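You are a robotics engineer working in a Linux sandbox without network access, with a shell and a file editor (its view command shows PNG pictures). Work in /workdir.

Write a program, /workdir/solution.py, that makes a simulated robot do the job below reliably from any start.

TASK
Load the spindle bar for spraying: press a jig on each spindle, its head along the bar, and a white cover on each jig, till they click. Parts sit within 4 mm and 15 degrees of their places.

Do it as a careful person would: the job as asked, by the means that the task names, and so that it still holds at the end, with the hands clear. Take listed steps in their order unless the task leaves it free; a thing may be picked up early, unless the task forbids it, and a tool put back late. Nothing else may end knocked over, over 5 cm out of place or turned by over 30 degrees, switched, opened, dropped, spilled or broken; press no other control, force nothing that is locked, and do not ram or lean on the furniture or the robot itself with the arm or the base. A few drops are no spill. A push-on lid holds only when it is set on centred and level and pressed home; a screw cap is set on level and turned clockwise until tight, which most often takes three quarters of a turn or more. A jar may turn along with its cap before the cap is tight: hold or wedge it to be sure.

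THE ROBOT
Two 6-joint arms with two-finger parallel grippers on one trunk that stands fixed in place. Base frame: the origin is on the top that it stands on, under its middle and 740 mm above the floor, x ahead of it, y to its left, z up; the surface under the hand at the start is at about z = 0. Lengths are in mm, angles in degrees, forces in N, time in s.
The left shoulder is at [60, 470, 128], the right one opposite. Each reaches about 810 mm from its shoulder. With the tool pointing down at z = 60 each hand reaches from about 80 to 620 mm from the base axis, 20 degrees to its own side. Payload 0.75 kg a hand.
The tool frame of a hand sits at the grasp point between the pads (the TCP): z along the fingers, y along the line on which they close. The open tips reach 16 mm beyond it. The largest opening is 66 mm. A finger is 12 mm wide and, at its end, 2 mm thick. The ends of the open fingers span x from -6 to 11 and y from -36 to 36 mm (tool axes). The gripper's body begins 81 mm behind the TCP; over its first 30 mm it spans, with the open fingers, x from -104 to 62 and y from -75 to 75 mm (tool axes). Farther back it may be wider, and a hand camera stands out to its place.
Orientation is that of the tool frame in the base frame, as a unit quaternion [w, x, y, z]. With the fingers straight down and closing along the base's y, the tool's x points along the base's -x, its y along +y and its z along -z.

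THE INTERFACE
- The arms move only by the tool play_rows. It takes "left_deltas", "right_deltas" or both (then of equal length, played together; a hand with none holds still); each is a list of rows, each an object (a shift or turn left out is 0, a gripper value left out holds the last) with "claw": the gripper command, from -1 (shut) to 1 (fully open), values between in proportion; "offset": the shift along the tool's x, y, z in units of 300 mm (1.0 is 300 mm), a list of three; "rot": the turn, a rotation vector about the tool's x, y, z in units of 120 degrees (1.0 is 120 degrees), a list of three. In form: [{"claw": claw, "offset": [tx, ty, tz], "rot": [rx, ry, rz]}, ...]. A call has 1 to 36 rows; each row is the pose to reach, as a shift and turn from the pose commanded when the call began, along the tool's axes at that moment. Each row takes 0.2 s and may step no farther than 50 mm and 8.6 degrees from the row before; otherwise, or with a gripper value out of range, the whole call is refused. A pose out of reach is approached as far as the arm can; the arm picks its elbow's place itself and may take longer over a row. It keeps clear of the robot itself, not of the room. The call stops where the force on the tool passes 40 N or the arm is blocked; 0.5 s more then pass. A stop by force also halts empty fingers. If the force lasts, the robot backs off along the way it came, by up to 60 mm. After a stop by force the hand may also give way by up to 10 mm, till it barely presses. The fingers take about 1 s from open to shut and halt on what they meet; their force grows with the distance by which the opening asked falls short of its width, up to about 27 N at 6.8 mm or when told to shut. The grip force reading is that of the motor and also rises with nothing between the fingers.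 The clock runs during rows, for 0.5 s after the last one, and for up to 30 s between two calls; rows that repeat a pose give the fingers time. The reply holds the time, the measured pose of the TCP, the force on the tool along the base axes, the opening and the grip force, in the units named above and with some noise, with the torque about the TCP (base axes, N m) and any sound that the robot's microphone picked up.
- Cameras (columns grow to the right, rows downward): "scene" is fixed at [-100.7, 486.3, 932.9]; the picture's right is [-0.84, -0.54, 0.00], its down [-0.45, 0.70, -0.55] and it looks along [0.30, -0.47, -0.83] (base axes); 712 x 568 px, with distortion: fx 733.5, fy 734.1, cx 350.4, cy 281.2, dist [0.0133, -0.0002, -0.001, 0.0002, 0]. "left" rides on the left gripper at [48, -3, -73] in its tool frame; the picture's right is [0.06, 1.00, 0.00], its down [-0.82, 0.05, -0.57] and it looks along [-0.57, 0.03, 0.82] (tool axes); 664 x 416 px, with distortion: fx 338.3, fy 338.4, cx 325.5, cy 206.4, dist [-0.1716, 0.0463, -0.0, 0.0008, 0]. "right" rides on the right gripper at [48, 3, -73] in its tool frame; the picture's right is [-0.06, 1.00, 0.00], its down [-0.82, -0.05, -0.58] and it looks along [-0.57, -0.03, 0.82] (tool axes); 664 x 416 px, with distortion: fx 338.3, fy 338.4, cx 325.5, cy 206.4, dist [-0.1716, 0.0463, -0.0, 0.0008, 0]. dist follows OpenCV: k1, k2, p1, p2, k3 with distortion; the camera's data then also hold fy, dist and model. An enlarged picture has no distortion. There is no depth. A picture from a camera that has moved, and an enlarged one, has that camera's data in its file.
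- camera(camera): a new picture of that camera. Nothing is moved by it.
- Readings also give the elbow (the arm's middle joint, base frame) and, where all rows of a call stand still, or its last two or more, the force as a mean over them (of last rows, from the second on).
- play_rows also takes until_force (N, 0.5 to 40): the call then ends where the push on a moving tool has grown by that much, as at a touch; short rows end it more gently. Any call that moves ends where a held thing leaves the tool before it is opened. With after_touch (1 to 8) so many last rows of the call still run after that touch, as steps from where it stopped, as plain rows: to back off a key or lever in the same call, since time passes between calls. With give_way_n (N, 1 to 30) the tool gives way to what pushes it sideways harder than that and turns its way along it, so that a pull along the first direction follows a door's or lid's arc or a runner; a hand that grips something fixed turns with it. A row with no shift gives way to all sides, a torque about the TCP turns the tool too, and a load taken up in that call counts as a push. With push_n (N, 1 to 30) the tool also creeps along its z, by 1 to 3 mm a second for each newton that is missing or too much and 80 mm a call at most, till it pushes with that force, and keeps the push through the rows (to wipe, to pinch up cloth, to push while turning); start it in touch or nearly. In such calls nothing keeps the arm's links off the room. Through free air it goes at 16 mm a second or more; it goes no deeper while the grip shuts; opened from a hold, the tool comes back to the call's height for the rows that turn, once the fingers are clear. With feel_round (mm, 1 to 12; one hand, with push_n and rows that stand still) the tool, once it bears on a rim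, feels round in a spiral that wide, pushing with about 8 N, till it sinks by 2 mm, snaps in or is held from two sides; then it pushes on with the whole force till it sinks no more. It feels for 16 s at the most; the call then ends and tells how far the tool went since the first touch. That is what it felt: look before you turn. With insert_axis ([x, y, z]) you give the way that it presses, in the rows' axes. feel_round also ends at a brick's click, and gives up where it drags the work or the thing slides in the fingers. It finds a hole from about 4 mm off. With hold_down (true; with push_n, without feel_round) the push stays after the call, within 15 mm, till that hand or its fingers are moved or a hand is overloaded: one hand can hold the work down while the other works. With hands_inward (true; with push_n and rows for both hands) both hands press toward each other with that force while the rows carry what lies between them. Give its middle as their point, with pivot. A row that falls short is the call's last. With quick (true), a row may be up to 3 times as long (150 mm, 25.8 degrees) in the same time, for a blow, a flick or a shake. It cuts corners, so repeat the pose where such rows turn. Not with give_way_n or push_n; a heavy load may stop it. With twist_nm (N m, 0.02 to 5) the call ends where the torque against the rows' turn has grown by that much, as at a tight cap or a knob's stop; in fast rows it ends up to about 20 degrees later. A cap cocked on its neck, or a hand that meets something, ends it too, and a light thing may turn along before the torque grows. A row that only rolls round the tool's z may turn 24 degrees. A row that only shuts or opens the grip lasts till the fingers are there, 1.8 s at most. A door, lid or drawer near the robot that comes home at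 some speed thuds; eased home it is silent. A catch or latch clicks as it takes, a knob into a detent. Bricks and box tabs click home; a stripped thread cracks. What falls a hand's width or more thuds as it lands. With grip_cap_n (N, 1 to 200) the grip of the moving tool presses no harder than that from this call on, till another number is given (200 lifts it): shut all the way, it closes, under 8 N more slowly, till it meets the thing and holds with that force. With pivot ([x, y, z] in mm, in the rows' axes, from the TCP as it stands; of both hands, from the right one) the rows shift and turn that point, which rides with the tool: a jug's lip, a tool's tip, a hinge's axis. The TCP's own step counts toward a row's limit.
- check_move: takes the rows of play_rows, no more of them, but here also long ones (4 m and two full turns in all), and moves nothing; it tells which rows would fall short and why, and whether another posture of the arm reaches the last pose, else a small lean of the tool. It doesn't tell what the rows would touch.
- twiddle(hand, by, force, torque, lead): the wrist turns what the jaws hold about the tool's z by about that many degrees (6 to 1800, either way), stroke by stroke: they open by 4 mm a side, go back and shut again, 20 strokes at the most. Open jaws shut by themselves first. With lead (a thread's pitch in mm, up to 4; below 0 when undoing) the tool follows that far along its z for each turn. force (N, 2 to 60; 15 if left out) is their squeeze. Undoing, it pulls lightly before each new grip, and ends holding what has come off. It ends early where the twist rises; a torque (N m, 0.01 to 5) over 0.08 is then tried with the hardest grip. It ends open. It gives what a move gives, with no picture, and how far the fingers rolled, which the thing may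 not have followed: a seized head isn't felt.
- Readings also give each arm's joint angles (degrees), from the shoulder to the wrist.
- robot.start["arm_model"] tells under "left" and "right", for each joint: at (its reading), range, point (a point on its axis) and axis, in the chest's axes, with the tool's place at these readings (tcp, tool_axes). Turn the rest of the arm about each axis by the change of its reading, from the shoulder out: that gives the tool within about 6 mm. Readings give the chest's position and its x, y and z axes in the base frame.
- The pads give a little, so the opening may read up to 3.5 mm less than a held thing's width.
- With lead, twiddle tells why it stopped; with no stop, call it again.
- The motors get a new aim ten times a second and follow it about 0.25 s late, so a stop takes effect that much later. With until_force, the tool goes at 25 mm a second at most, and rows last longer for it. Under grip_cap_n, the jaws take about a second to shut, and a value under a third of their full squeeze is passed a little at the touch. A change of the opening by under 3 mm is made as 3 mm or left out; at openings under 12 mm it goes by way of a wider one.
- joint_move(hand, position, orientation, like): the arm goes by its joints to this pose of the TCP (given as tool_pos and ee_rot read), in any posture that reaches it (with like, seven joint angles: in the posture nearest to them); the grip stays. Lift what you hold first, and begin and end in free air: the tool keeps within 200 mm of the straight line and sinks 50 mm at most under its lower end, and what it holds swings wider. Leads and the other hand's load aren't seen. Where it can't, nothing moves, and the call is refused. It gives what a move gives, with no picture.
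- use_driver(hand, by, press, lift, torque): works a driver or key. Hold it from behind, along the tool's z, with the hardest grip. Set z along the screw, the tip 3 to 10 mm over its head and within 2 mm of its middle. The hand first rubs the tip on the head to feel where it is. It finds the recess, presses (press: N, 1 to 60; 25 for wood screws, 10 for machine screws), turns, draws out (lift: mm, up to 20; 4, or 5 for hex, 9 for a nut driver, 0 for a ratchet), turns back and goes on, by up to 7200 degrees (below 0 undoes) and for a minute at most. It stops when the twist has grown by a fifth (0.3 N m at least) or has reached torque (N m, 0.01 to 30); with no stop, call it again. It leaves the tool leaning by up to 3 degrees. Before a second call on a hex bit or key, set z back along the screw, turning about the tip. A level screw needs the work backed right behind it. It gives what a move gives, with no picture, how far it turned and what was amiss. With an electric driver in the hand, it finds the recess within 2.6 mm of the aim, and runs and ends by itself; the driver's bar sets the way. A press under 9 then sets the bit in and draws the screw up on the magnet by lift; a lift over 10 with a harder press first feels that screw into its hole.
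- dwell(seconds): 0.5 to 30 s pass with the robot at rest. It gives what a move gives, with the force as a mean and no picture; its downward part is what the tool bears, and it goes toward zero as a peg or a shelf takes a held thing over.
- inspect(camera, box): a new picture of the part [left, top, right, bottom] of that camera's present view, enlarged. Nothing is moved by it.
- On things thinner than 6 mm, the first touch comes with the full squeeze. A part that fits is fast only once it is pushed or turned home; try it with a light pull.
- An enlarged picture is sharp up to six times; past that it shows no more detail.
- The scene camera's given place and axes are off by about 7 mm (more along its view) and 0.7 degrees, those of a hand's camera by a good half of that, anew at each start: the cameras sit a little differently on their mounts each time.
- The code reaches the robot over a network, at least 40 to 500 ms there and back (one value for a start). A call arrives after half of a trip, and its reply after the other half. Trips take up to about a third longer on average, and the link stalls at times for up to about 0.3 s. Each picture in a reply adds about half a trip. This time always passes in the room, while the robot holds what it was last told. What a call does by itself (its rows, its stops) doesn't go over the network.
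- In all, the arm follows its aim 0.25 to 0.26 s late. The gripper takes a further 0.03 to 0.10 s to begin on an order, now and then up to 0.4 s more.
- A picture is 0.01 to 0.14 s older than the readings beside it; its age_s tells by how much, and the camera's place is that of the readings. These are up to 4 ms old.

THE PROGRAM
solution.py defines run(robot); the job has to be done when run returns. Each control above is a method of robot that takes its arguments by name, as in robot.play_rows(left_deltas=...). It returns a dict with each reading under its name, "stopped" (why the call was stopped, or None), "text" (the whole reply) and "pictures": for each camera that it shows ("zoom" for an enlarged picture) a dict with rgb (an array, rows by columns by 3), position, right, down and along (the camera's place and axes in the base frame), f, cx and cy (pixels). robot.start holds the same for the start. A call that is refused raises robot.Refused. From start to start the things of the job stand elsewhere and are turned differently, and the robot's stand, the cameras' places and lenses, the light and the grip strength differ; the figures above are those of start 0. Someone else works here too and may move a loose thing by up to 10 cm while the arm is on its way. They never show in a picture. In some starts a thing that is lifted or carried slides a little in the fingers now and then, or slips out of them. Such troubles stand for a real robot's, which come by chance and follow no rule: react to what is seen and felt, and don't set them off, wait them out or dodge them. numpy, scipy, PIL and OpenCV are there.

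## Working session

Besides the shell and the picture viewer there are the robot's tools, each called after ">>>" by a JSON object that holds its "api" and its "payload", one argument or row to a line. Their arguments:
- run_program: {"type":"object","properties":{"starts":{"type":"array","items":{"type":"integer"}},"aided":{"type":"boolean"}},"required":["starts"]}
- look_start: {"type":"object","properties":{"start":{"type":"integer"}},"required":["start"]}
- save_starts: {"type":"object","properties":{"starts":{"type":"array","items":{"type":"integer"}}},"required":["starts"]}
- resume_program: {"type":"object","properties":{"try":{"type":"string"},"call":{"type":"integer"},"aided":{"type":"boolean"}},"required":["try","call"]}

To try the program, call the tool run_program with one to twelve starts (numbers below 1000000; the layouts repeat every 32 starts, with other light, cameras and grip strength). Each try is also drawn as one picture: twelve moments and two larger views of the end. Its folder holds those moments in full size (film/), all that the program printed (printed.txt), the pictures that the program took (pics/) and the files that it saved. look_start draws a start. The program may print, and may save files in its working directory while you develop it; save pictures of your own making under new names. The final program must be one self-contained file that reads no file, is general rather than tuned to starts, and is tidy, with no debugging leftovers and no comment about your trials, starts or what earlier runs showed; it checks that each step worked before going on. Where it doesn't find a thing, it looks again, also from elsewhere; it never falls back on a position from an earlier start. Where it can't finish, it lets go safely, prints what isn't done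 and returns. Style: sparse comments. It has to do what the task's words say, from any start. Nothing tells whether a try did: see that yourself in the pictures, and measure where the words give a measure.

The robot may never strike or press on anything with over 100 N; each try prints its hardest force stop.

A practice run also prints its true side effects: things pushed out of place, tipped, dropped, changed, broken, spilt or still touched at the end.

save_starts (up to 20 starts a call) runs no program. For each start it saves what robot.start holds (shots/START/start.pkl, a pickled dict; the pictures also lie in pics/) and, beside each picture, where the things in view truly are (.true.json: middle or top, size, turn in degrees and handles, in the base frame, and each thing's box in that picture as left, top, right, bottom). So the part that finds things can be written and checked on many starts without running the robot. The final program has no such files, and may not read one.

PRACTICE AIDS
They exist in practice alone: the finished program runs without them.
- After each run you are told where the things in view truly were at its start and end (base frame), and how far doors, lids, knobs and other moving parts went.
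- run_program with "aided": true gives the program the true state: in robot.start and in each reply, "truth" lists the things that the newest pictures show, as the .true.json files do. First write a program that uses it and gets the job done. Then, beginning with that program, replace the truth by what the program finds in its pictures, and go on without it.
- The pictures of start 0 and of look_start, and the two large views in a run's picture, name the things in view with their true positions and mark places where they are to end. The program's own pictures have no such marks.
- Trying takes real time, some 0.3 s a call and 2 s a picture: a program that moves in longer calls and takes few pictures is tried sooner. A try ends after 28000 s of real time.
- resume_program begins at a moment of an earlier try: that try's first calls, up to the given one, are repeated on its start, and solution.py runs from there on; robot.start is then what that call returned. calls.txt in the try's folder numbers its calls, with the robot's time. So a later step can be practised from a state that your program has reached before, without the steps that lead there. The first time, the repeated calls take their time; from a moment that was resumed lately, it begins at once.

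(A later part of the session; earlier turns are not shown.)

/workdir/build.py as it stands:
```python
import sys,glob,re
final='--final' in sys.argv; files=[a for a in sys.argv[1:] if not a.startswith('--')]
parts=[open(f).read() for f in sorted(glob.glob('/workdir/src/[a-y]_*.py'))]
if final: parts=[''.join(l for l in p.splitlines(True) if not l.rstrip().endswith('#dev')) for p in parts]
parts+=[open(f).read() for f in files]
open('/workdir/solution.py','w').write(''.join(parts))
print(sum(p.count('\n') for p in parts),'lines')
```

```bash
cd /workdir && cat src/e_scene.py src/b_shapes.py
```

```text
# ---------------------------------------------------------------- the scene

def body(stand, shoulder):
    sheets = [lathe(stand)] + [lathe(shoulder, *SHOULDER[side][:2]) for side in SIDES]
    return np.vstack([refine(sheet, 9).reshape(-1, 3) for sheet in sheets])


BODY = body([(50, 0), (50, 60), (35, 110), (30, 420), (0, 420)], [(105, 0), (105, 22), (72, 22), (72, 90), (60, 170), (0, 170)])
# The robot keeps its hands at some distance from its own body.
KEEP_OUT = body([(58, 0), (58, 55), (40, 110), (33, 420), (0, 420)],
                [(130, 0), (128, 35), (112, 75), (85, 110), (66, 150), (60, 170), (0, 170)])
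WALLS = refine(box_sides((-105, 800), (-630, 630), (0, 560))[:, [2, 3, 0, 1]], 18).reshape(-1, 3)
WORK_LOW, WORK_HIGH = (-15, -520, -9), (600, 560, 108)
HALF_TURNS = pose(spin(2, [0, 180]))


class Part:
    def __init__(self, shape, T, score, pin=None):
        self.shape, self.pose = shape, T
        self.score = score      # how well that pose fits the pictures
        self.pin = pin          # the spindle that it is on
        self.home = False       # whether it has clicked there
        self.pressed = False    # whether it has been pressed on once more
        self.was_home = False   # whether it had clicked before something came loose
        self.moves = 0          # how often it has been put down

    @property
    def centre(self):
        return apply(self.pose, self.shape.centre)

    @property
    def points(self):
        return apply(self.pose, self.shape.points)

    def lay(self):
        """Puts a pose that is nearly at rest on the table exactly there, and no pose below it."""
        flat = flatten(self.shape, self.pose)[0]
        flat = raised(flat, nearest_rest(self.shape, flat)[2, 3] - flat[2, 3])
        if np.abs(apply(flat, self.shape.points) - self.points).max() < 3.5 and apply(flat, self.shape.centre)[2] > self.centre[2] - 2:
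            self.pose = flat
        self.pose = raised(self.pose, max(0, -self.points[:, 2].min()))

    def seen_at(self, T, score):
        """A mounted part that is seen to sit askew or proud counts as loose again."""
        self.score = score
        if score > SURE and min(self.shape.displacement(place, T) for place in self.pose @ HALF_TURNS) > 9:
            self.pose, self.pin, self.home = T, None, False


class Scene:
    def __init__(self):
        self.bar = self.rack = self.tray = self.leaflet = None
        self.parts = []
        self.failed = []        # tool poses at which a grasp went wrong

    def of(self, shape):
        return [part for part in self.parts if part.shape is shape]

    @property
    def loose(self):
        return [part for part in self.parts if part.pin is None]

    @property
    def mounted(self):
        return [part for part in self.parts if part.pin is not None]

    def on_pin(self, shape, pin):
        return next((part for part in self.of(shape) if part.pin == pin), None)

    def topmost(self, pin):
        return self.on_pin(COVER, pin) or self.on_pin(JIG, pin)

    def place(self, shape, pin):
        """The pose of a jig or cover that is home on this spindle."""
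        jig = self.on_pin(JIG, pin)
        seat = jig.pose if jig else self.bar @ shift(PINS[pin], 0, SEAT_HEIGHT)
        return seat if shape is JIG else seat @ shift(0, 0, COVER_HEIGHT)

    def open_pins(self, shape):
        return [pin for pin in range(6) if not self.on_pin(shape, pin)]

    def jigs_to_come(self):
        return np.vstack([np.zeros((0, 3))] + [apply(self.place(JIG, pin), JIG.points) for pin in self.open_pins(JIG)]).astype(np.float32)

    def cloud(self, *without, robot=KEEP_OUT):
        """Surface points of all that a hand must keep clear of, apart from the table."""
        points = [robot, WALLS] + [part.points for part in self.parts if part not in without]
        if self.bar is not None:
            tent = (LEAFLET.points - LEAFLET.centre) * [1.04, 1.03, 1.02] + LEAFLET.centre
            points += [apply(self.bar, BAR.points), apply(self.rack, RACK.points), apply(self.tray, TRAY.points), apply(self.leaflet, tent)]
        return np.vstack(points).astype(np.float32)

    def reluctance(self, poses):
        """Cost of tool poses that are like those that went wrong."""
        gaps = (gap(poses, failed) for failed in self.failed)
        return sum(2 * np.exp(-moved / 25) * (1 + 3 * np.exp(-turned / 20)) for moved, turned in gaps)

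    def behind_bar(self, points):
        return apply(inv(self.bar), points)[..., 1] * np.sign(self.bar[0, 1])

    def find_fixtures(self, volume, views):
        self.rack = best_fit(RACK, [find_fixture(RACK, volume, WHITE, 30, (-1, 0, 1))], views, UPRIGHT, 12)[0]
        bar, score = best_fit(BAR, [find_fixture(BAR, volume, GREY, 16, (-1, 0, 1))], views, UPRIGHT, 12)
        if self.bar is None:
            self.bar = bar
        elif BAR.displacement(self.bar, bar) > 5 and score > best_fit(BAR, [self.bar], views, np.full(6, 0.2), 12)[1] + 0.1:
            for part in self.parts:
                part.pose = bar @ inv(self.bar) @ part.pose
            self.bar = bar
        T = find_fixture(TRAY, volume, PALE, 7, where=lambda points: (self.behind_bar(points) < -60) & (np.abs(points[:, 1]) < 400))
        self.tray = fit_tray(T, views)
        T = find_fixture(LEAFLET, volume, WHITE, 3, (0,), YAWS[YAWS[:, 0, 1] < -0.8], lambda points: self.behind_bar(points) > 20)
        self.leaflet = best_fit(LEAFLET, [T @ shift(0, y, 0) for y in (0, 7, 14)], views, UPRIGHT, 14)[0]

    def check_spindle(self, pin, views):
        """Looks for a jig and a cover on a spindle, whether they were put there or fell onto it."""
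        seats = self.place(JIG, pin) @ HALF_TURNS
        jig, jig_score = best_fit(JIG, seats, views)
        cover, cover_score = best_fit(COVER, [raised(seats[0], COVER_HEIGHT + up) for up in (0, 12, 24)], views)
        log('  spindle', pin, diff(seats[0], jig), round(jig_score, 2), diff(self.place(COVER, pin), cover), round(cover_score, 2))  #dev
        seat = seats[gap(seats, jig)[1].argmin()]
        if cover_score > jig_score:
            jig, jig_score = self.place(JIG, pin) if self.on_pin(JIG, pin) else seat, cover_score
        else:
            cover_score = 0.0
        for shape, place, T, score in ((JIG, seat, jig, jig_score), (COVER, self.place(COVER, pin), cover, cover_score)):
            if score > SURE and not self.on_pin(shape, pin):
                self.parts.append(Part(shape, place, score, pin))
            if self.on_pin(shape, pin):
                self.on_pin(shape, pin).seen_at(T, score)
        if jig_score > SURE and not cover_score and self.on_pin(JIG, pin):
            self.note_turn(self.on_pin(JIG, pin), jig)

    def note_turn(self, jig, T):
        """Keeps how a mounted jig is seen to be turned, for its cover; turned too far, it counts as loose again."""
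        seen, kept = (np.degrees(np.arctan(np.divide(*(x @ self.bar[:3, :2])[::-1]))) for x in (T[:3, 0], jig.pose[:3, 0]))
        if abs(seen - kept) > 4:
            log('  TURN', jig.pin, round(kept, 1), round(seen, 1))  #dev
            jig.pose = jig.pose @ pose(spin(2, seen - kept))
        if abs(seen) > 12.5:
            jig.pin, jig.home = None, False

    def find_loose_parts(self, volume, views):
        """Makes up six of each kind; a mounted part that wasn't seen gives way to one that is found elsewhere."""
        doubted = [part for part in self.parts if part.score < LIKELY]
        self.parts = [part for part in self.parts if part not in doubted]
        volume.erase(ORANGE, lambda points: self.in_leaflet(points, -0.3))
        volume.erase(WHITE, lambda points: self.in_leaflet(points, 0.5) | self.in_rack(points) | (points[:, 2] > 75))
        for part, colour in itertools.product(self.parts, (ORANGE, WHITE)):
            volume.erase(colour, lambda points: part.shape.distance(apply(inv(part.pose), points)) < 13)
        for shape in (JIG, COVER):
            wanted = max(0, 6 - len(self.of(shape)))
            found = find_parts(shape, volume, views, wanted, self.can_rest)
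            if shape is COVER and sum(score > PLAIN for _, score in found) < wanted:
                self.whiten(volume, [apply(T, COVER.points) for T, score in found if score > PLAIN])
                found = find_parts(shape, volume, views, wanted, self.can_rest, found)
            rivals = [Part(shape, *one) for one in found] + [part for part in doubted if part.shape is shape and part.score > 0.27]
            for part in sorted(rivals, key=lambda part: -(SURE if part.home else part.score)):
                if len(self.of(shape)) < 6 and all(overlap(shape, part.pose, other.pose) < 0.3 for other in self.of(shape)):
                    self.parts.append(part)

    def can_rest(self, shape, T):
        """Whether a loose part could stay at T; a jig may lie on others that aren't known yet."""
        lowest = apply(T, shape.points)[:, 2].min()
        return lowest < 8 or (lowest < 38 and (shape is JIG or shape.distance(apply(inv(T), self.cloud(robot=BODY))).min() < 5))

    def whiten(self, volume, covers):
        """A cover in shadow, or with its inside up, isn't white: counts all unknown things on the table as white."""
        cloud = np.vstack([self.cloud(robot=BODY), *covers])
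        cloud = cloud[(cloud[:, 2] < 60) & (np.abs(apply(inv(self.tray), cloud) - TRAY.centre) > TRAY.high + [1, 1, -5]).any(1)]
        things = cKDTree(cloud[:, :2])
        volume.colours[WHITE] = sum(volume.colours[colour] for colour in (GREY, DARK, WHITE))
        volume.erase(WHITE, lambda points: (np.abs(points[:, 2] - 15) > 14) | (points[:, 0] > 560) | self.in_leaflet(points, 0.5))
        volume.erase(WHITE, lambda points: things.query(points[:, :2], distance_upper_bound=7)[0] < 7)

    def read(self, views):
        """Finds the fixtures and all parts."""
        volume = Volume(views, WORK_LOW, WORK_HIGH)
        self.parts = self.mounted
        self.find_fixtures(volume, views)
        for pin in range(6):
            self.check_spindle(pin, views)
        self.find_loose_parts(volume, views)

    def in_leaflet(self, points, slope):
        x, y, z = apply(inv(self.leaflet), points).T
        return (np.abs(x) < 212 + np.maximum(0, slope * z - 0.5 * y)) & (y < 4 + slope * z)

    def in_rack(self, points):
        x, y, z = apply(inv(self.rack), points).T
        return (np.abs(x) < np.where(z < 15, 158, 139)) & (np.abs(y) < 24) & (z < 48)

    def level(self):
        """Moves everything so that the table is at z = 0, and returns that move."""
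        feet = [apply(self.bar, [x, 0, 0]) for x in (-200, 0, 200)] + [apply(self.rack, [x, 0, 0]) for x in (-100, 100)]
        lying = [part.points for part in self.parts if abs(part.pose[2, 2]) < 0.12 and abs(part.pose[2, 0]) < 0.08]
        feet = np.array(feet + [[*points.mean(0)[:2], points[:, 2].min()] for points in lying])
        A, plane = np.c_[feet[:, :2], np.ones(len(feet))], np.array([0, 0, self.bar[2, 3]])
        for tolerance in (4, 2, 1, 1):
            weight = 1 / (1 + ((A @ plane - feet[:, 2]) / tolerance) ** 2) ** 2
            plane = np.linalg.solve(A.T @ (A * weight[:, None]) + np.diag([1e4, 1e4, 0]), A.T @ (weight * feet[:, 2]))
        move = pose(rot(np.degrees([-plane[1], plane[0], 0])), [0, 0, -plane[2]])
        self.bar, self.rack, self.tray, self.leaflet = move @ [self.bar, self.rack, self.tray, self.leaflet]
        for part in self.parts:
            part.pose = move @ part.pose
        return move


def table_clearance(poses, opening):
    """Height of the hand's lowest point; the gripper's body counts as 6 mm larger."""
    corners = hand_corners(opening)
    heights = poses[..., 2, :3] @ corners.T + poses[..., 2, 3:]
    return (heights - 6 * (corners[:, 2] < -60)).min(-1)


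def distances(T, opening, cloud, held=None):
    """Distance of each point from the hand at T, or from a held (shape, pose in the hand)."""
    local = apply(inv(T), cloud)
    least = np.minimum(finger_distance(local, opening), body_distance(local) - 5)
    return least if held is None else np.minimum(least, held[0].distance(apply(inv(held[1]), local)))


def clearance(T, opening, cloud, held=None, limit=15.0):
    """The least of these distances, up to the limit."""
    local = (cloud - T[:3, 3].astype(np.float32)) @ T[:3, :3].astype(np.float32)
    x, y, z = local.T
    least = limit
    near = local[(np.abs(x) < 28 + limit) & (np.abs(y) < opening / 2 + 26 + limit) & (z < 16 + limit) & (z > -73 - limit)]
    if len(near):
        least = min(least, finger_distance(near, opening).min())
    near = local[(z < limit - 64) & (z > -260) & (np.abs(y) < 81 + limit) & (np.abs(x + 22) < 91 + limit)]
    if len(near):
        least = min(least, body_distance(near).min() - 5)
    if held is not None:
        shape, in_hand = held
        near = local[(np.abs(local - apply(in_hand, shape.centre).astype(np.float32)) < shape.radius + limit).all(1)]
        if len(near):
            least = min(least, shape.distance(apply(inv(in_hand), near)).min())
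    return float(least)

# ---------------------------------------------------------------- shapes

def refine(sheet, step):
    """Subdivides a grid of vertices (m, n, k) until no edge is longer than step."""
    for _ in range(2):
        counts = np.ceil(norm(np.diff(sheet[..., :3], axis=0), axis=-1).max(1) / step).clip(1).astype(int)
        strips = [np.linspace(a, b, n, endpoint=False) for a, b, n in zip(sheet, sheet[1:], counts)]
        sheet = np.concatenate(strips + [sheet[-1:]]).swapaxes(0, 1)
    return sheet


def thin_out(points, cell):
    """Indices of one point per cell."""
    key = np.floor(points / cell).astype(np.int64) @ [1 << 40, 1 << 20, 1]
    return np.unique(key, return_index=True)[1]


def lathe(profile, x=0.0, y=0.0, segments=16):
    a = np.linspace(0, 2 * np.pi, segments + 1)
    return np.array([np.c_[x + r * np.cos(a), y + r * np.sin(a), np.full(len(a), z)] for r, z in profile])


def plate(x, y, z):
    return grid(x, y, [z]).reshape(2, 2, 3)


def box_sides(x, y, z):
    ring = [(x[0], y[0]), (x[1], y[0]), (x[1], y[1]), (x[0], y[1]), (x[0], y[0])]
    return np.array([[(*corner, height) for corner in ring] for height in z], float)


def arch(x, half, top, rise, feet, power=2.4):
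    """U-shaped section at x, from the foot at -y over the top to the foot at +y."""
    a = np.linspace(np.pi, 0, 13)
    y = half * np.sign(np.cos(a)) * np.abs(np.cos(a)) ** (2 / power)
    z = top - rise + rise * np.abs(np.sin(a)) ** (2 / power)
    return np.c_[np.full(15, x), np.r_[-half, y, half], np.r_[feet[0], z, feet[1]]]


class Shape:
    """A body made of sheets: its possible outline edges, surface points and distance field."""

    def __init__(self, outlined, plain=(), step=2.5, field=True):
        edges = [self.edges_of(refine(sheet, step)) for sheet in outlined]
        self.edge_at, self.edge_along, self.side_a, self.side_b = np.concatenate(edges, 1)
        fine = np.vstack([refine(s, step * 0.28).reshape(-1, 3) for s in [*outlined, *plain]])
        self.points = fine[thin_out(fine, step)]
        self.low, self.high = fine.min(0), fine.max(0)
        self.centre = (self.low + self.high) / 2
        self.radius = norm(self.points - self.centre, axis=1).max()
        self.field = None
        if field:
            self.corner = self.low - 16
            empty = np.ones(np.ceil(self.high - self.low + 33).astype(int), bool)
            empty[tuple(np.rint(fine - self.corner).astype(int).T)] = False
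            self.field = ndimage.distance_transform_edt(empty).astype(np.float32)

    @staticmethod
    def edges_of(sheet):
        found = []
        for s in (sheet, sheet.swapaxes(0, 1)):
            at, along = (s[:, 1:] + s[:, :-1]) / 2, np.diff(s, axis=1)
            across = np.diff(at, axis=0)
            if np.allclose(s[0], s[-1]):
                sides = across, -np.roll(across, 1, 0)
                at, along = at[:-1], along[:-1]
            else:
                sides = np.concatenate([across, -across[-1:]]), np.concatenate([across[:1], -across])
            found.append(np.reshape([at, along, *sides], (4, -1, 3)))
        return np.concatenate(found, 1)

    def distance(self, points):
        """Distance from the surface, good up to 16 mm."""
        index = np.rint(points - self.corner).astype(np.int32)
        return self.field[tuple(np.clip(index[..., k], 0, self.field.shape[k] - 1) for k in range(3))]

    def displacement(self, A, B):
        """How far apart two poses put any of its points."""
        return norm(apply(A, self.points) - apply(B, self.points), axis=1).max()

    def hides(self, points, directions):
        """Whether rays from these points run into the body."""
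        steps = np.arange(0, 1.4 * self.radius, 1.1, dtype=np.float32)[:, None, None]
        return (self.distance(points.astype(np.float32) + steps * directions.astype(np.float32)) < 0.5).any(0)


def jig_shape():
    """Origin at the socket's mouth, z up the stem, x along the head, the long wall at +y."""
    socket = lathe([(3.8, 0), (6, 0), (6, 36), (6.3, 36.6), (6.3, 39.6), (3.5, 41.6)])
    neck = np.array([box_sides((-w, w), y, [z])[0] for z, w, y in
                     [(41, 5, (-2.6, 3.2)), (55, 5.3, (2.7, 6.8)), (64, 6.3, (5.9, 9.1)), (68, 7.6, (7.2, 9.7))]])
    sections = [(8, 100, 78, 68), (26, 100, 78, 68), (30, 99.6, 79, 69.5), (33, 96.5, 80, 70)]
    heads = [np.array([arch(sign * x, 9.8, top, top - 90, feet) for x, top, *feet in sections]) for sign in (-1, 1)]
    bridge = grid([-8, 8], [9.8], [68, 91]).reshape(2, 2, 3)
    ribs = [grid([x], [-8.5, 8.5], [79, 85]).reshape(2, 2, 3) for x in (-9, 9)]
    return Shape([socket, neck, *heads, bridge], ribs)


def cover_shape():
    """Origin in the middle, x along the cover, z toward its crown."""
    half = [(19.5, 12.1, 15.5, -13), (26.5, 12.1, 15.5, -15.8), (29, 12.1, 15.5, -15.8),
            (33.1, 11.1, 15.2, -15.4), (35.1, 10.5, 12.5, -13.4), (36.1, 9.9, 10.8, -11.1)]
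    sections = [(-x, *rest) for x, *rest in half[::-1]] + half
    return Shape([np.array([arch(x, w, top, top - 3.3, (foot, foot), 3.0) for x, w, top, foot in sections])])


JIG, COVER = jig_shape(), cover_shape()
JIG.name, COVER.name = "jig", "cover"

# The bar, rack and tray have x along their length and the origin on the table.
PINS = 90.0 * (np.arange(6) - 2.5)
BAR_TOP, SEAT_HEIGHT, PIN_TOP = 16.0, 36.0, 68.0
COVER_HEIGHT = 88.0     # of a seated cover's middle over its jig's origin
PIN = [(6.5, 16), (6.5, 19), (5, 19), (5, SEAT_HEIGHT), (3.1, SEAT_HEIGHT), (3.1, 64), (1.5, PIN_TOP)]
BAR = Shape([plate((-275, 275), (-25, 25), BAR_TOP)] + [lathe(PIN, x) for x in PINS],
            [box_sides((-275, 275), (-25, 25), (0, BAR_TOP))], step=3.5, field=False)
SPINDLE = Shape([lathe(PIN)], field=False)
HOLES = 44.0 * (np.arange(6) - 2.5)
RACK = Shape([plate((-135, 135), (-20, 20), 30)],
             [box_sides((-135, 135), (-20, 20), (0, 30)), plate((-152, 152), (-20, 20), 5)], step=3.5, field=False)
# The tray is light and catches on a finger, so it counts as 2 mm larger all round.
TRAY = Shape([plate((-90, 90), (-68, 68), 15)], [box_sides((-90, 90), (-68, 68), (0, 15))], step=3, field=False)
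# The leaflet is a tent; its origin is the middle of its front foot, and it faces +y.
LEAFLET = Shape([np.array([[(x, 0, 0), (x, -96, 265)] for x in (-210, 210)], float)],
                [np.array([[(x, -193, 0), (x, -96, 265)] for x in (-210, 210)], float)], step=7, field=False)

# Sections of a finger in tool axes: z, x from and to, y from and to (outward from the pad).
FINGER = np.array([(-73, -21, 21, 5, 26), (-58, -21, 21, 5, 26), (-50, -28, 28, 4.5, 26), (-42, -27, 27, 4, 24.5),
                   (-35, -24, 21.5, 3.4, 22), (-20, -17.5, 16.5, 2.3, 17), (0, -10, 12.5, 1, 9), (16, -3.5, 8.5, 0, 2)])
FINGER_TIP = np.array([2.5, 0.0, 16.0])
SIGHT = unit([-48, 0, 88])      # from the hand's camera to what it holds
HAND_BOXES = np.array([((-18, -76, -99), (28, 76, -73)), ((18, -14, -96), (64, 14, -69)),
                       ((-108, -23, -139), (-40, 23, -95)), ((-43, -22, -135), (15, 22, -85)),
                       ((-44, -44, -240), (44, 44, -132))], float)


def finger_corners(opening, sign, grow=0.0):
    return np.array([[(x, sign * (opening / 2 + y), z + grow) for x in (x0 - grow, x1 + grow) for y in (y0 - grow, y1 + grow)]
                     for z, x0, x1, y0, y1 in FINGER])


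def hand_corners(opening):
    boxes = [grid(*box.T) for box in HAND_BOXES]
    return np.vstack([finger_corners(opening, sign).reshape(-1, 3) for sign in (-1, 1)] + boxes)


def box_distance(outside):
    """Signed distance from the overshoots along three axes."""
    return np.sqrt(sum(np.maximum(d, 0) ** 2 for d in outside)) + np.minimum(np.maximum.reduce(outside), 0)


def finger_distance(points, opening):
    x, y, z = points[..., 0], np.abs(points[..., 1]) - opening / 2, points[..., 2]
    x0, x1, y0, y1 = (np.interp(z, FINGER[:, 0], FINGER[:, k]) for k in range(1, 5))
    return box_distance([0.93 * np.maximum(x0 - x, x - x1), np.maximum(y0 - y, 0.93 * (y - y1)), np.maximum(z - 16, -73 - z)])


def body_distance(points):
    return np.minimum.reduce([box_distance([np.maximum(low[k] - points[..., k], points[..., k] - high[k]) for k in range(3)])
                              for low, high in HAND_BOXES])
```

```bash
cd /workdir && cat src/f_arm.py src/a_geom.py
```

```text
# ---------------------------------------------------------------- arms

MIRROR = np.array([-1, 1, 1, -1, 1, -1])
PARK = np.array([0.0, -22, 92, 0, 100, 0])
# Postures of the left arm from which its camera sees the table from many sides.
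SURVEY = np.array([[-12, -22, 112, -8, 90, 56], [-6, -4, 90, -2, 100, 80], [2, 10, 68, -14, 114, 144], [-8, -22, 112, -26, 60, 146],
                   [-70, -2, 104, 56, 34, 120], [-48, 20, 66, -4, 50, 112], [-22, 0, 94, -50, 96, 0], [-74, 34, 42, 40, 90, -96],
                   [-72, -22, 106, -20, 72, -66], [-72, -23, 123, 2, 72, -58], [-70, -23, 120, 0, 66, -116],
                   [-28, -6, 106, -64, 60, -76]], float)
# The joints have friction and are soft: the command must lead them, turning backward and forward, and more under a load.
LEADS = np.array([[-0.12, -0.15, 0, -0.2, -0.18, -0.2], [0.08, -0.2, 0, 0.2, 0.25, 0.15]])
LIFT_LEADS = np.array([[0, 0, 0], [1.75, 2.25, 1], [-3.3, 2.3, 1], [0, 0, 0], [0, 0, 0], [0, 0, 0]])     # per metre of reach
GIVE = np.array([0.2, 0.2, 0.2, 0.7, 0.7, 0.7])     # per N m
WIDE, NARROW = 12.0, 7.0        # by how much the fingers open beyond a part
STANDOFF, LIFT = 45.0, 50.0
WAYS_UP = np.vstack([UP] + [spin(2, range(0, 360, 45)) @ spin(1, tilt) @ UP for tilt in (25, 50, 75)])


class Trouble(Exception):
    """A step didn't work."""


class NoWay(Trouble):
    """A move wasn't begun."""


class Arm:
    """One arm. Joint angles are as the robot reads them; tool poses are the corrected ones."""

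    def __init__(self, robot, side, scene):
        self.robot, self.side, self.scene = robot, side, scene
        self.held = None        # (part, its pose in the hand)
        self.model = Model(side, robot.start)
        self.heard = set()
        self.take(robot.start)
        self.command, self.anchored = self.q, False
        self.leads = LEADS.copy()

    def take(self, reply):
        w, *xyz = reply[self.side + "_ee_rot"]
        self.q = inverse(self.side, pose(Rotation.from_quat([*xyz, w]).as_matrix(), reply[self.side + "_tool_pos"]))
        self.opening = float(reply[self.side + "_opening"])
        self.force = np.array(reply[self.side + "_force"])
        self.reply = reply
        heard = [line for line in reply.get("text", "").splitlines() if line.startswith("heard")]
        self.heard |= {sound for line in heard for sound in ("snap", "click", "pop", "thud") if sound in line}
        if heard or reply.get('stopped'): log('   !!', self.side, heard, reply.get('stopped'), reply['clock'])  #dev

    @property
    def tool(self):
        return self.model.tool(self.q)

    @property
    def clicked(self):
        return bool(self.heard & {"snap", "click"})

    @property
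    def load(self):
        return self.held and (self.held[0].shape, self.held[1])

    @property
    def bears(self):
        """Whether the hand pushes on something harder than the joints' friction can make it seem."""
        return self.force[2] > 12 or norm(self.force) > 19

    def cloud(self, robot=KEEP_OUT):
        return self.scene.cloud(*(self.held or ())[:1], robot=robot)

    def lead(self, q, way):
        """By how much the command must lead joints that turn this way (-1 to 1)."""
        tool, elbow, wrist = forward(self.side, q)
        reach = (np.array([elbow, wrist, tool[:3, 3]]) - SHOULDER[self.side]) @ spin(2, q[0])[:, 0] / 1000
        return (1 - way) / 2 * (self.leads[0] - LIFT_LEADS @ reach) + (1 + way) / 2 * self.leads[1]

    def anchor(self):
        """Makes the commanded pose a known one again."""
        command = self.q + self.lead(self.q, 0)
        T = forward(self.side, command)[0]
        *xyz, w = Rotation.from_matrix(T[:3, :3]).as_quat().tolist()
        with contextlib.suppress(self.robot.Refused):
            self.take(self.robot.joint_move(hand=self.side, position=T[:3, 3].tolist(), orientation=[w, *xyz]))
            self.command, self.anchored = command, True

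    def play(self, path, opening=None, **options):
        """Plays joint angles as rows. Returns why it stopped, or None."""
        path = list(path)
        while path:
            back = inv(forward(self.side, self.command)[0])
            rows = []
            for q in path[:36]:
                step = back @ forward(self.side, q)[0]
                turn = rotvec(step[:3, :3])
                if rows and (norm(turn) > 115 or norm(step[:3, 3]) > 290):
                    break
                rows.append({"offset": (step[:3, 3] / 300).tolist(), "rot": (turn / 120).tolist()})
                if opening is not None:
                    rows[-1]["claw"] = float(np.clip(opening / 33 - 1, -1, 1))
            try:
                self.take(self.robot.play_rows(**{self.side + "_deltas": rows}, **options))
            except self.robot.Refused as refusal:
                return str(refusal)
            self.command, path = path[len(rows) - 1], path[len(rows):]
            stopped = self.reply["stopped"] or ("hand out of reach" in self.reply["text"] and "the hand can't get there")
            if stopped:
                self.command, self.anchored = self.q, False
                return stopped
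        return None

    def steps(self, corners, shift_step=40, turn_step=7.5):
        """Rows along straight joint paths from the commanded angles through the corners."""
        path = [self.command]
        for q in corners:
            fine = np.linspace(path[-1], q, 21)
            poses = forward(self.side, fine)[0]
            moved, turned = gap(poses[1:], poses[:-1])
            count = 20 * max(moved.max() / shift_step, turned.max() / turn_step, np.abs(fine[1] - fine[0]).max() / (1.5 * turn_step))
            path += list(np.linspace(path[-1], q, int(count) + 2)[1:])
        return path[1:]

    def shortfall(self, q):
        """Tells if the arm has come to rest far from these joint angles; its command is then unknown."""
        moved, turned = gap(self.tool, self.model.tool(q))
        if moved > 8 or turned > 2.5: log('   short', round(moved, 1), round(turned, 1), (self.q - q).round(1), extra(self))  #dev
        if moved > 45 or turned > 9:
            self.anchored = False
            return "the arm fell short"
        return None

    def go(self, *corners, opening=None):
        if not self.anchored:
            self.anchor()
        way = corners[-1] - ([self.q] + list(corners))[-2]
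        last = corners[-1] + self.lead(corners[-1], np.clip(way, -1, 1))
        stopped = self.play(self.steps([*corners[:-1], last]) + [last], opening) or self.shortfall(corners[-1])
        if stopped:
            raise Trouble(stopped)

    def look(self):
        return View(self.robot.camera(camera=self.side)["pictures"][self.side], self.model, self.opening)

    def is_free(self, corners, cloud, opening, margin):
        """Whether the straight joint paths through the corners keep clear; near the ends it may be tighter."""
        counts = [int(np.abs(b - a) @ [0.7, 0.7, 0.6, 0.3, 0.3, 0.2] + 2) for a, b in zip(corners, corners[1:])]
        q = np.vstack([np.linspace(a, b, n) for a, b, n in zip(corners, corners[1:], counts)])
        poses = self.model.tool(q)
        held = self.load
        heights = table_clearance(poses, opening)
        if held:
            heights = np.minimum(heights, apply(poses @ held[1], held[0].points[::5])[..., 2].min(1))

        def spare(k):
            return min(heights[k], clearance(poses[k], opening, cloud, held))

        moved = np.r_[0, np.cumsum(np.abs(np.diff(q, axis=0)).max(1))]
        needed = np.minimum(margin, np.minimum(spare(0) + moved, max(spare(-1), -1) + moved[-1] - moved) - 1)
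        return room(q[1:]).min() > min(0, room(q[0])) and all(spare(k) >= needed[k] for k in np.argsort(heights))

    def route(self, start, goal, cloud, opening, margin):
        """Corners of a free joint path, or None."""
        def lifted(q, by):
            back = np.clip(q[1] - PARK[1], 0, by)
            return q - [0, back, 1.25 * by - back, 0, 0, 0]

        options = [[]] + [[lifted(start, a)] * (a > 0) + [lifted(goal, b)] * (b > 0)
                          for a, b in sorted(itertools.product((0, 8, 18, 32), repeat=2), key=sum)[1:]]
        random = np.random.default_rng(0)
        for k in range(90):
            swing = [random.uniform(-0.3, 0) * (k % 3 == 1), 0, 0, 0, 0, 0]
            ends = [lifted(q + q * swing, random.uniform(0, 30)) + random.normal(0, [4, 0, 6, 8, 8, 8]) for q in (start, goal)]
            options.append([ends[0], (start + goal) / 2 * [0.7, 0, 0, 1, 0, 1] + PARK, ends[1]] if k % 3 == 2 else ends)
        return next((via + [goal] for via in options if self.is_free([start, *via, goal], cloud, opening, margin)), None)

    def travel(self, goal, opening=None, needed=True):
        """Goes through free air to these joint angles; it passes close to things only if the move is needed."""
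        widest = max(self.opening, opening or 0)
        for margin, robot in [(12, KEEP_OUT)] + [(5, KEEP_OUT), (3, BODY)] * needed:
            cloud = self.cloud(robot)
            cloud = cloud[thin_out(cloud, 5)]
            if room(goal) > 0 and clearance(self.model.tool(goal), widest, cloud) > (-2 if needed else 5):
                corners = self.route(self.q, goal, cloud, widest, margin)
                if corners:
                    if margin < 12: log('  margin', margin)  #dev
                    return self.go(*corners, opening=opening)
        raise NoWay("no free way")

    def park(self):
        if np.abs(self.q - PARK).max() > 5:
            self.travel(PARK)

    def glide(self, T, step=8.0, learn=True, **options):
        """Takes the tool straight to T. Returns why it stopped, or None."""
        moved, turned = gap(self.tool, T)
        count = max(2, int(max(moved / step, turned / 4)) + 1)
        path = self.model.solve(blend(self.tool, T, np.arange(1, count + 1) / count))
        if room(path).min() < -4:
            raise NoWay("out of reach")
        if not self.anchored:
            self.anchor()
        rows, reached, way = [self.command], self.q, np.zeros(6)
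        for q in path:
            turning = np.abs(q - reached) > 0.08
            way = np.where(turning, np.sign(q - reached), way)
            rows.append(np.where(turning, q + self.lead(q, way), rows[-1]))
            reached = np.where(turning, q, reached)
        stopped = self.play(self.steps(rows[1:]), **options) or self.shortfall(path[-1])
        if learn and not stopped and not self.bears and np.abs(path[-1] - self.q).max() < 2.5:
            self.leads += 0.4 * np.clip(path[-1] - self.q, -1, 1) * [way < 0, way > 0] - 0.05 * (self.leads - LEADS)
            self.leads = np.clip(self.leads, LEADS - 1.2, LEADS + 1.2)
        return stopped

    def reach(self, T, **options):
        stopped = self.glide(T, **options)
        if stopped:
            raise Trouble(stopped)

    def settle(self, T, tolerance=1.0, tries=5, point=FINGER_TIP):
        """Corrects the command until this point of the tool rests where T has it."""
        for _ in range(tries):
            if self.bears or norm(apply(self.tool, point) - apply(T, point)) < tolerance:
                break
            self.reach(T)

    def leave(self):
        """Takes the hand up, or back if it is empty, by the way on which it catches least on anything."""
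        T, cloud = self.tool, self.cloud()
        cloud = cloud[norm(cloud - apply(T, [0, 0, -60]), axis=1) < 220]
        before = distances(T, self.opening, cloud, self.load)
        cloud, before = cloud[before < LIFT + 5], np.minimum(before[before < LIFT + 5], 5)
        ways = np.vstack([WAYS_UP, -T[:3, 2]])
        goals = pose(p=LIFT * ways) @ T

        def catching(k):
            return sum((before - distances(step, self.opening, cloud, self.load)).max(initial=0) ** 2
                       for step in blend(T, goals[k], np.arange(1, 11) / 10))

        costs = np.where(room(self.model.solve(goals)) > -2, 8 * (1 - ways @ ways[0 if self.held else -1]), np.inf)
        index, cost = cheapest(costs, catching, len(ways))
        if index is None or (cost > 400 and not self.held):
            raise NoWay("no way out")
        if cost > 0.3: log('  leave', ways[index].round(2), round(cost, 1))  #dev
        self.reach(goals[index], learn=False)

    def back_out(self):
        """Goes from among things into free air; empty fingers open first."""
        if not self.held and self.opening < 60:
            self.grip(self.opening + WIDE)
        if apply(self.tool, FINGER_TIP)[2] < 190:
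            self.leave()

    def grip(self, opening):
        self.play([self.command] * 2, opening)

    def lead_for(self, force, point):
        """By how much the command must lead the joints to exert this force at a point."""
        local = apply(inv(self.tool), point)
        levers = (apply(self.model.tool(self.q + 0.01 * np.eye(6)), local) - point) / np.radians(0.01) / 1000
        return GIVE * (levers @ force)
"""Loads the spindle bar: six jigs onto the spindles, then six covers onto the jigs.

Lengths are in mm, angles in degrees, poses are 4x4 matrices in the base frame.
"""
import collections
import contextlib
import functools
import itertools

import cv2
import numpy as np
from scipy import ndimage
from scipy.spatial import cKDTree
from scipy.spatial.transform import Rotation

inv = np.linalg.inv
norm = np.linalg.norm
UP = np.array([0.0, 0.0, 1.0])
SIDES = ("left", "right")


# ---------------------------------------------------------------- geometry

def rot(vector):
    return cv2.Rodrigues(np.radians(np.asarray(vector, float)))[0]


def rotvec(R):
    return np.degrees(Rotation.from_matrix(R).as_rotvec())


def spin(axis, angle):
    """Rotation matrices about the coordinate axis 0, 1 or 2; angle may be an array."""
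    angle = np.radians(np.asarray(angle, float))
    i, j = (axis + 1) % 3, (axis + 2) % 3
    R = np.zeros(angle.shape + (3, 3))
    R[..., axis, axis] = 1
    R[..., i, i] = R[..., j, j] = np.cos(angle)
    R[..., j, i] = np.sin(angle)
    R[..., i, j] = -R[..., j, i]
    return R


def pose(R=np.eye(3), p=(0, 0, 0)):
    R, p = np.asarray(R, float), np.asarray(p, float)
    T = np.zeros(np.broadcast_shapes(R.shape[:-2], p.shape[:-1]) + (4, 4))
    T[..., :3, :3], T[..., :3, 3], T[..., 3, 3] = R, p, 1
    return T


def shift(*p):
    return pose(p=np.ravel(p))


def raised(T, by):
    return shift(0, 0, by) @ T


def apply(T, points):
    return np.asarray(points, float) @ np.swapaxes(T[..., :3, :3], -1, -2) + (
        T[..., None, :3, 3] if np.ndim(points) > 1 else T[..., :3, 3])


def unit(v):
    v = np.asarray(v, float)
    return v / np.maximum(norm(v, axis=-1, keepdims=True), 1e-12)


def angle_between(a, b):
    return np.degrees(np.arccos(np.clip(np.sum(unit(a) * unit(b), -1), -1, 1)))


def gap(A, B):
    """Distance and angle between two poses."""
    cos = (np.sum(A[..., :3, :3] * B[..., :3, :3], (-1, -2)) - 1) / 2
    return norm(A[..., :3, 3] - B[..., :3, 3], axis=-1), np.degrees(np.arccos(np.clip(cos, -1, 1)))


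def blend(A, B, fractions):
    t = np.asarray(fractions, float)[:, None]
    turn = Rotation.from_rotvec(t * np.radians(rotvec(A[:3, :3].T @ B[:3, :3]))).as_matrix()
    return pose(A[:3, :3] @ turn, A[:3, 3] + t * (B[:3, 3] - A[:3, 3]))


def grid(*axes):
    return np.stack(np.meshgrid(*axes, indexing="ij"), -1).reshape(-1, len(axes)).astype(float)


def cheapest(costs, extra, patience):
    """The index with the least sum of costs and extra(*index), which is slow and never negative."""
    best, least = None, np.inf
    for flat in np.argsort(costs, axis=None)[:patience]:
        index = np.unravel_index(flat, costs.shape)
        if costs[index] >= least - 0.2:
            break
        total = costs[index] + extra(*index)
        if total < least:
            best, least = index, total
    return best, least


# ---------------------------------------------------------------- kinematics

SHOULDER = {"left": np.array([60.0, 470.0, 128.0]), "right": np.array([60.0, -470.0, 128.0])}
UPPER_ARM, UPPER_BEND, FOREARM, HAND = 305.85, 11.227, 300.0, 199.744
# The upper arm may not lean far back: a wall and a shelf stand close to the bench.
LIMITS = np.array([[-150, 150], [-26, 66], [20, 165], [-160, 160], [14, 120], [-166, 166]], float)
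WRIST_TO_TOOL = np.array([[0.0, 0, 1], [0, 1, 0], [-1, 0, 0]])


def forward(side, q):
    """Tool pose, elbow and wrist point for joint angles q (..., 6)."""
    q = np.asarray(q, float)
    swing = spin(2, q[..., 0])
    elbow = SHOULDER[side] + UPPER_ARM * (swing @ spin(1, q[..., 1] + UPPER_BEND))[..., 2]
    R = swing @ spin(1, q[..., 1] + q[..., 2] - 90)
    wrist = elbow + FOREARM * R[..., 0]
    R = R @ spin(0, q[..., 3]) @ spin(1, q[..., 4]) @ spin(0, q[..., 5])
    return pose(R @ WRIST_TO_TOOL, wrist + HAND * R[..., 0]), elbow, wrist


def inverse(side, T):
    """Joint angles (elbow up, wrist bent down) for tool poses; beyond the limits where out of reach."""
    w = T[..., :3, 3] - HAND * T[..., :3, 2] - SHOULDER[side]
    d = np.clip(norm(w, axis=-1), 50, UPPER_ARM + FOREARM - 0.01)
    lift = np.degrees(np.arccos((UPPER_ARM ** 2 + d * d - FOREARM ** 2) / (2 * UPPER_ARM * d)))
    knee = np.degrees(np.arccos((UPPER_ARM ** 2 + FOREARM ** 2 - d * d) / (2 * UPPER_ARM * FOREARM)))
    q1 = np.degrees(np.arctan2(w[..., 1], w[..., 0]))
    q2 = np.degrees(np.arctan2(np.hypot(w[..., 0], w[..., 1]), w[..., 2])) - lift - UPPER_BEND
    q3 = 180 - knee + UPPER_BEND
    M = np.swapaxes(spin(2, q1) @ spin(1, q2 + q3 - 90), -1, -2) @ T[..., :3, :3] @ WRIST_TO_TOOL.T
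    q4 = np.degrees(np.arctan2(M[..., 1, 0], -M[..., 2, 0]))
    q5 = np.degrees(np.arccos(np.clip(M[..., 0, 0], -1, 1)))
    q6 = np.degrees(np.arctan2(M[..., 0, 1], M[..., 0, 2]))
    return np.stack([q1, q2, q3, q4, q5, q6], -1)


def room(q, limits=LIMITS):
    """How far these joint angles are from the limits; below 0 where out of reach."""
    q, swing = np.array(q), np.radians(q[..., 0])
    q[..., 1] *= np.where(q[..., 1] < 0, np.maximum(np.abs(np.cos(swing)), np.abs(np.sin(swing))), 1)
    return np.minimum(q - limits[:, 0], limits[:, 1] - q).min(-1)
```

```bash
cd /workdir && mkdir -p old/src_spread && cp src/*.py old/src_spread/ && cp old/src_035/*.py src/ && python build.py --final && python -m py_compile solution.py && (python -m pyflakes solution.py 2>/dev/null || echo "no pyflakes or warnings above"); grep -nE "\b(log|shot|diff|state|scenezoom|gname|extra)\(" solution.py | grep -v "np.diff"; grep -n "dev" solution.py | head; cat src/c_view.py
```

```text
1937 lines
no pyflakes or warnings above
90:    """The index with the least sum of costs and extra(*index), which is slow and never negative."""
96:        total = costs[index] + extra(*index)
1496:            def extra(option, spot):
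1517:        def extra(_, grasp):

# ---------------------------------------------------------------- pictures and calibration

CANVAS = (800, 480)


def camera_pose(picture):
    axes = np.c_[picture["right"], picture["down"], picture["along"]]
    return pose(Rotation.from_matrix(axes).as_matrix(), picture["position"])


class Model:
    """How an arm and its camera truly stand, against what their readings say."""

    # Spread of the errors: six joints, camera turn, camera shift, base tilt, base shift, lens.
    SPREAD = np.array([0.6] * 3 + [3.0] * 3 + [0.3] * 3 + [3.0] * 3 + [0.2] * 2 + [2.0] * 3 + [0.4, 0.7, 0.7])

    def __init__(self, side, start):
        self.side = side
        picture = start["pictures"][side]
        signs = [-1, 1, 1, -1, 1, -1] if side == "left" else 1
        q = np.array(start["arm_model"][side]["at"])[[0, 1, 3, 4, 5, 6]] * signs
        self.given_mount = inv(forward(side, q)[0]) @ camera_pose(picture)
        self.given_f = picture["f"]
        K = np.array([[picture["f"], 0, picture["cx"]], [0, picture.get("fy", picture["f"]), picture["cy"]], [0, 0, 1]])
        straight = np.array([[picture["f"], 0, CANVAS[0] / 2], [0, picture["f"], CANVAS[1] / 2], [0, 0, 1]])
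        self.maps = cv2.initUndistortRectifyMap(K, np.array(picture.get("dist", np.zeros(5))), None, straight, CANVAS, cv2.CV_32FC1)
        height, width = picture["rgb"].shape[:2]
        self.frame = (self.maps[0] > 2) & (self.maps[0] < width - 3) & (self.maps[1] > 2) & (self.maps[1] < height - 3)
        self.level = np.eye(4)
        self.set_errors(np.zeros(len(self.SPREAD)))

    def set_errors(self, e):
        self.errors, self.offsets = e, e[:6]
        self.mount = pose(rot(e[6:9]), e[9:12]) @ self.given_mount
        foot = SHOULDER[self.side] * [1, 1, 0]
        self.base = self.level @ pose(rot([e[12], e[13], 0]), foot + e[14:17]) @ shift(-foot)
        self.f = self.given_f * (1 + e[17] / 100)
        self.centre = np.array(CANVAS) / 2 + e[18:20]

    def tool(self, q):
        return self.base @ forward(self.side, q + self.offsets)[0]

    def solve(self, T):
        return inverse(self.side, inv(self.base) @ T) - self.offsets


class View:
    """An undistorted picture of a hand camera."""

    def __init__(self, picture, model, opening):
        self.model, self.opening = model, opening
        self.q = inverse(model.side, camera_pose(picture) @ inv(model.given_mount))
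        self.rgb = cv2.remap(picture["rgb"], *model.maps, cv2.INTER_CUBIC, borderMode=cv2.BORDER_REPLICATE)
        self.locate()

    def locate(self):
        self.tool = self.model.tool(self.q)
        self.pose = self.tool @ self.model.mount
        self.eye, self.from_base = self.pose[:3, 3], inv(self.pose)
        free = self.model.frame.astype(np.uint8)
        for sign in (-1, 1):
            sections = finger_corners(self.opening, sign, 0.7)[2:]
            for pair in zip(sections, sections[1:]):
                outline = self.project(apply(self.tool, np.vstack(pair)))
                cv2.fillConvexPoly(free, cv2.convexHull(np.int32(np.rint(outline))), 0)
        self.free = cv2.erode(free, np.ones((3, 3), np.uint8))

    def project(self, points):
        local = apply(self.from_base, points)
        return self.model.centre + self.model.f * local[..., :2] / np.maximum(local[..., 2:], 5)

    def hide(self, points):
        """Leaves out the part of the picture that these points span."""
        cv2.fillConvexPoly(self.free, cv2.convexHull(np.int32(np.rint(self.project(points)))), 0)
        self.free = cv2.erode(self.free, np.ones((5, 5), np.uint8))

    def shows(self, pixels):
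        return sample(self.free, pixels, cv2.INTER_NEAREST) > 0


def sample(image, pixels, mode=cv2.INTER_LINEAR):
    """Image values at pixel positions (..., 2); zero outside."""
    flat = np.reshape(pixels, (-1, 2)).astype(np.float32)
    padded = np.zeros((len(flat) // 256 + 1, 256, 2), np.float32)
    padded.reshape(-1, 2)[:len(flat)] = flat
    values = cv2.remap(image, padded, None, mode)
    return values.reshape(-1, *image.shape[2:])[:len(flat)].reshape(np.shape(pixels)[:-1] + image.shape[2:])


def features(view):
    gray = cv2.cvtColor(view.rgb, cv2.COLOR_RGB2GRAY)
    mask = view.free & (cv2.blur(view.rgb.max(2), (5, 5)) > 50)
    keys, desc = cv2.SIFT_create(900, contrastThreshold=0.02).detectAndCompute(gray, mask)
    if len(keys) < 12:
        return np.zeros((0, 2)), None
    return np.array([k.pt for k in keys]) - 0.25, np.sqrt(desc / desc.sum(1, keepdims=True))


def match_views(views):
    """Rows of: view, other view, pixel, other pixel."""
    rows = [np.zeros((0, 6))]
    found = [(k, *features(view)) for k, view in enumerate(views)]
    for (i, at_i, desc_i), (j, at_j, desc_j) in itertools.combinations([f for f in found if len(f[1])], 2):
        likeness = desc_i @ desc_j.T
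        best = likeness.argmax(1)
        second, first = np.partition(likeness, -2, axis=1)[:, -2:].T
        keep = (1 - first < 0.55 * (1 - second)) & (likeness.argmax(0)[best] == np.arange(len(best)))
        if keep.sum() < 12:
            continue
        a, b = at_i[keep], at_j[best[keep]]
        rays = [(at - v.model.centre) / v.model.f for at, v in ((a, views[i]), (b, views[j]))]
        inliers = cv2.findEssentialMat(*rays, np.eye(3), cv2.USAC_DEFAULT, 0.999, 0.004)[1]
        if inliers is not None and inliers.sum() >= 12:
            keep = np.flatnonzero(inliers)
            keep = keep[::1 + len(keep) // 80]
            rows.append(np.c_[np.full(len(keep), i), np.full(len(keep), j), a[keep], b[keep]])
    return np.vstack(rows)


def calibrate(models, views):
    """Fits the arms' errors so that rays to the same features meet. Returns how many do."""
    matches = match_views(views)
    i, j = matches[:, :2].astype(int).T
    q = np.array([v.q for v in views])
    spread = np.tile(Model.SPREAD, len(models))

    def misses(x):
        cameras, lenses = np.zeros((len(views), 4, 4)), np.zeros((len(views), 3))
        for model, errors in zip(models, np.split(x, len(models))):
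            model.set_errors(errors.copy())
            own = np.array([v.model is model for v in views])
            cameras[own], lenses[own] = model.tool(q[own]) @ model.mount, (*model.centre, model.f)
        a, b = (np.einsum("nij,nj->ni", cameras[k, :3, :3], unit(np.c_[at - lenses[k, :2], lenses[k, 2]]))
                for k, at in ((i, matches[:, 2:4]), (j, matches[:, 4:6])))
        baseline = unit(cameras[j, :3, 3] - cameras[i, :3, 3])
        across_a, across_b = np.cross(baseline, a), np.cross(baseline, b)
        return lenses[i, 2] * np.sum(across_a * b, 1) / np.sqrt(np.sum(across_a ** 2 + across_b ** 2, 1) + 1e-9)

    x = np.concatenate([model.errors for model in models])
    for tolerance in (30, 20, 12, 7, 4, 2, 1, 0.7, 0.5, 0.5, 0.5):
        r = misses(x)
        J = np.stack([misses(x + 1e-3 * step) - r for step in np.eye(len(x))], 1) / 1e-3
        weight = (1 + (r / tolerance) ** 2) ** -1.5 / (2 * tolerance) ** 2
        x = x - np.linalg.solve(J.T @ (J * weight[:, None]) + np.diag(spread ** -2), J.T @ (weight * r) + x / spread ** 2)
    agreeing = int(np.sum(np.abs(misses(x)) < 0.7))
    for view in views:
        view.locate()
    return agreeing
```

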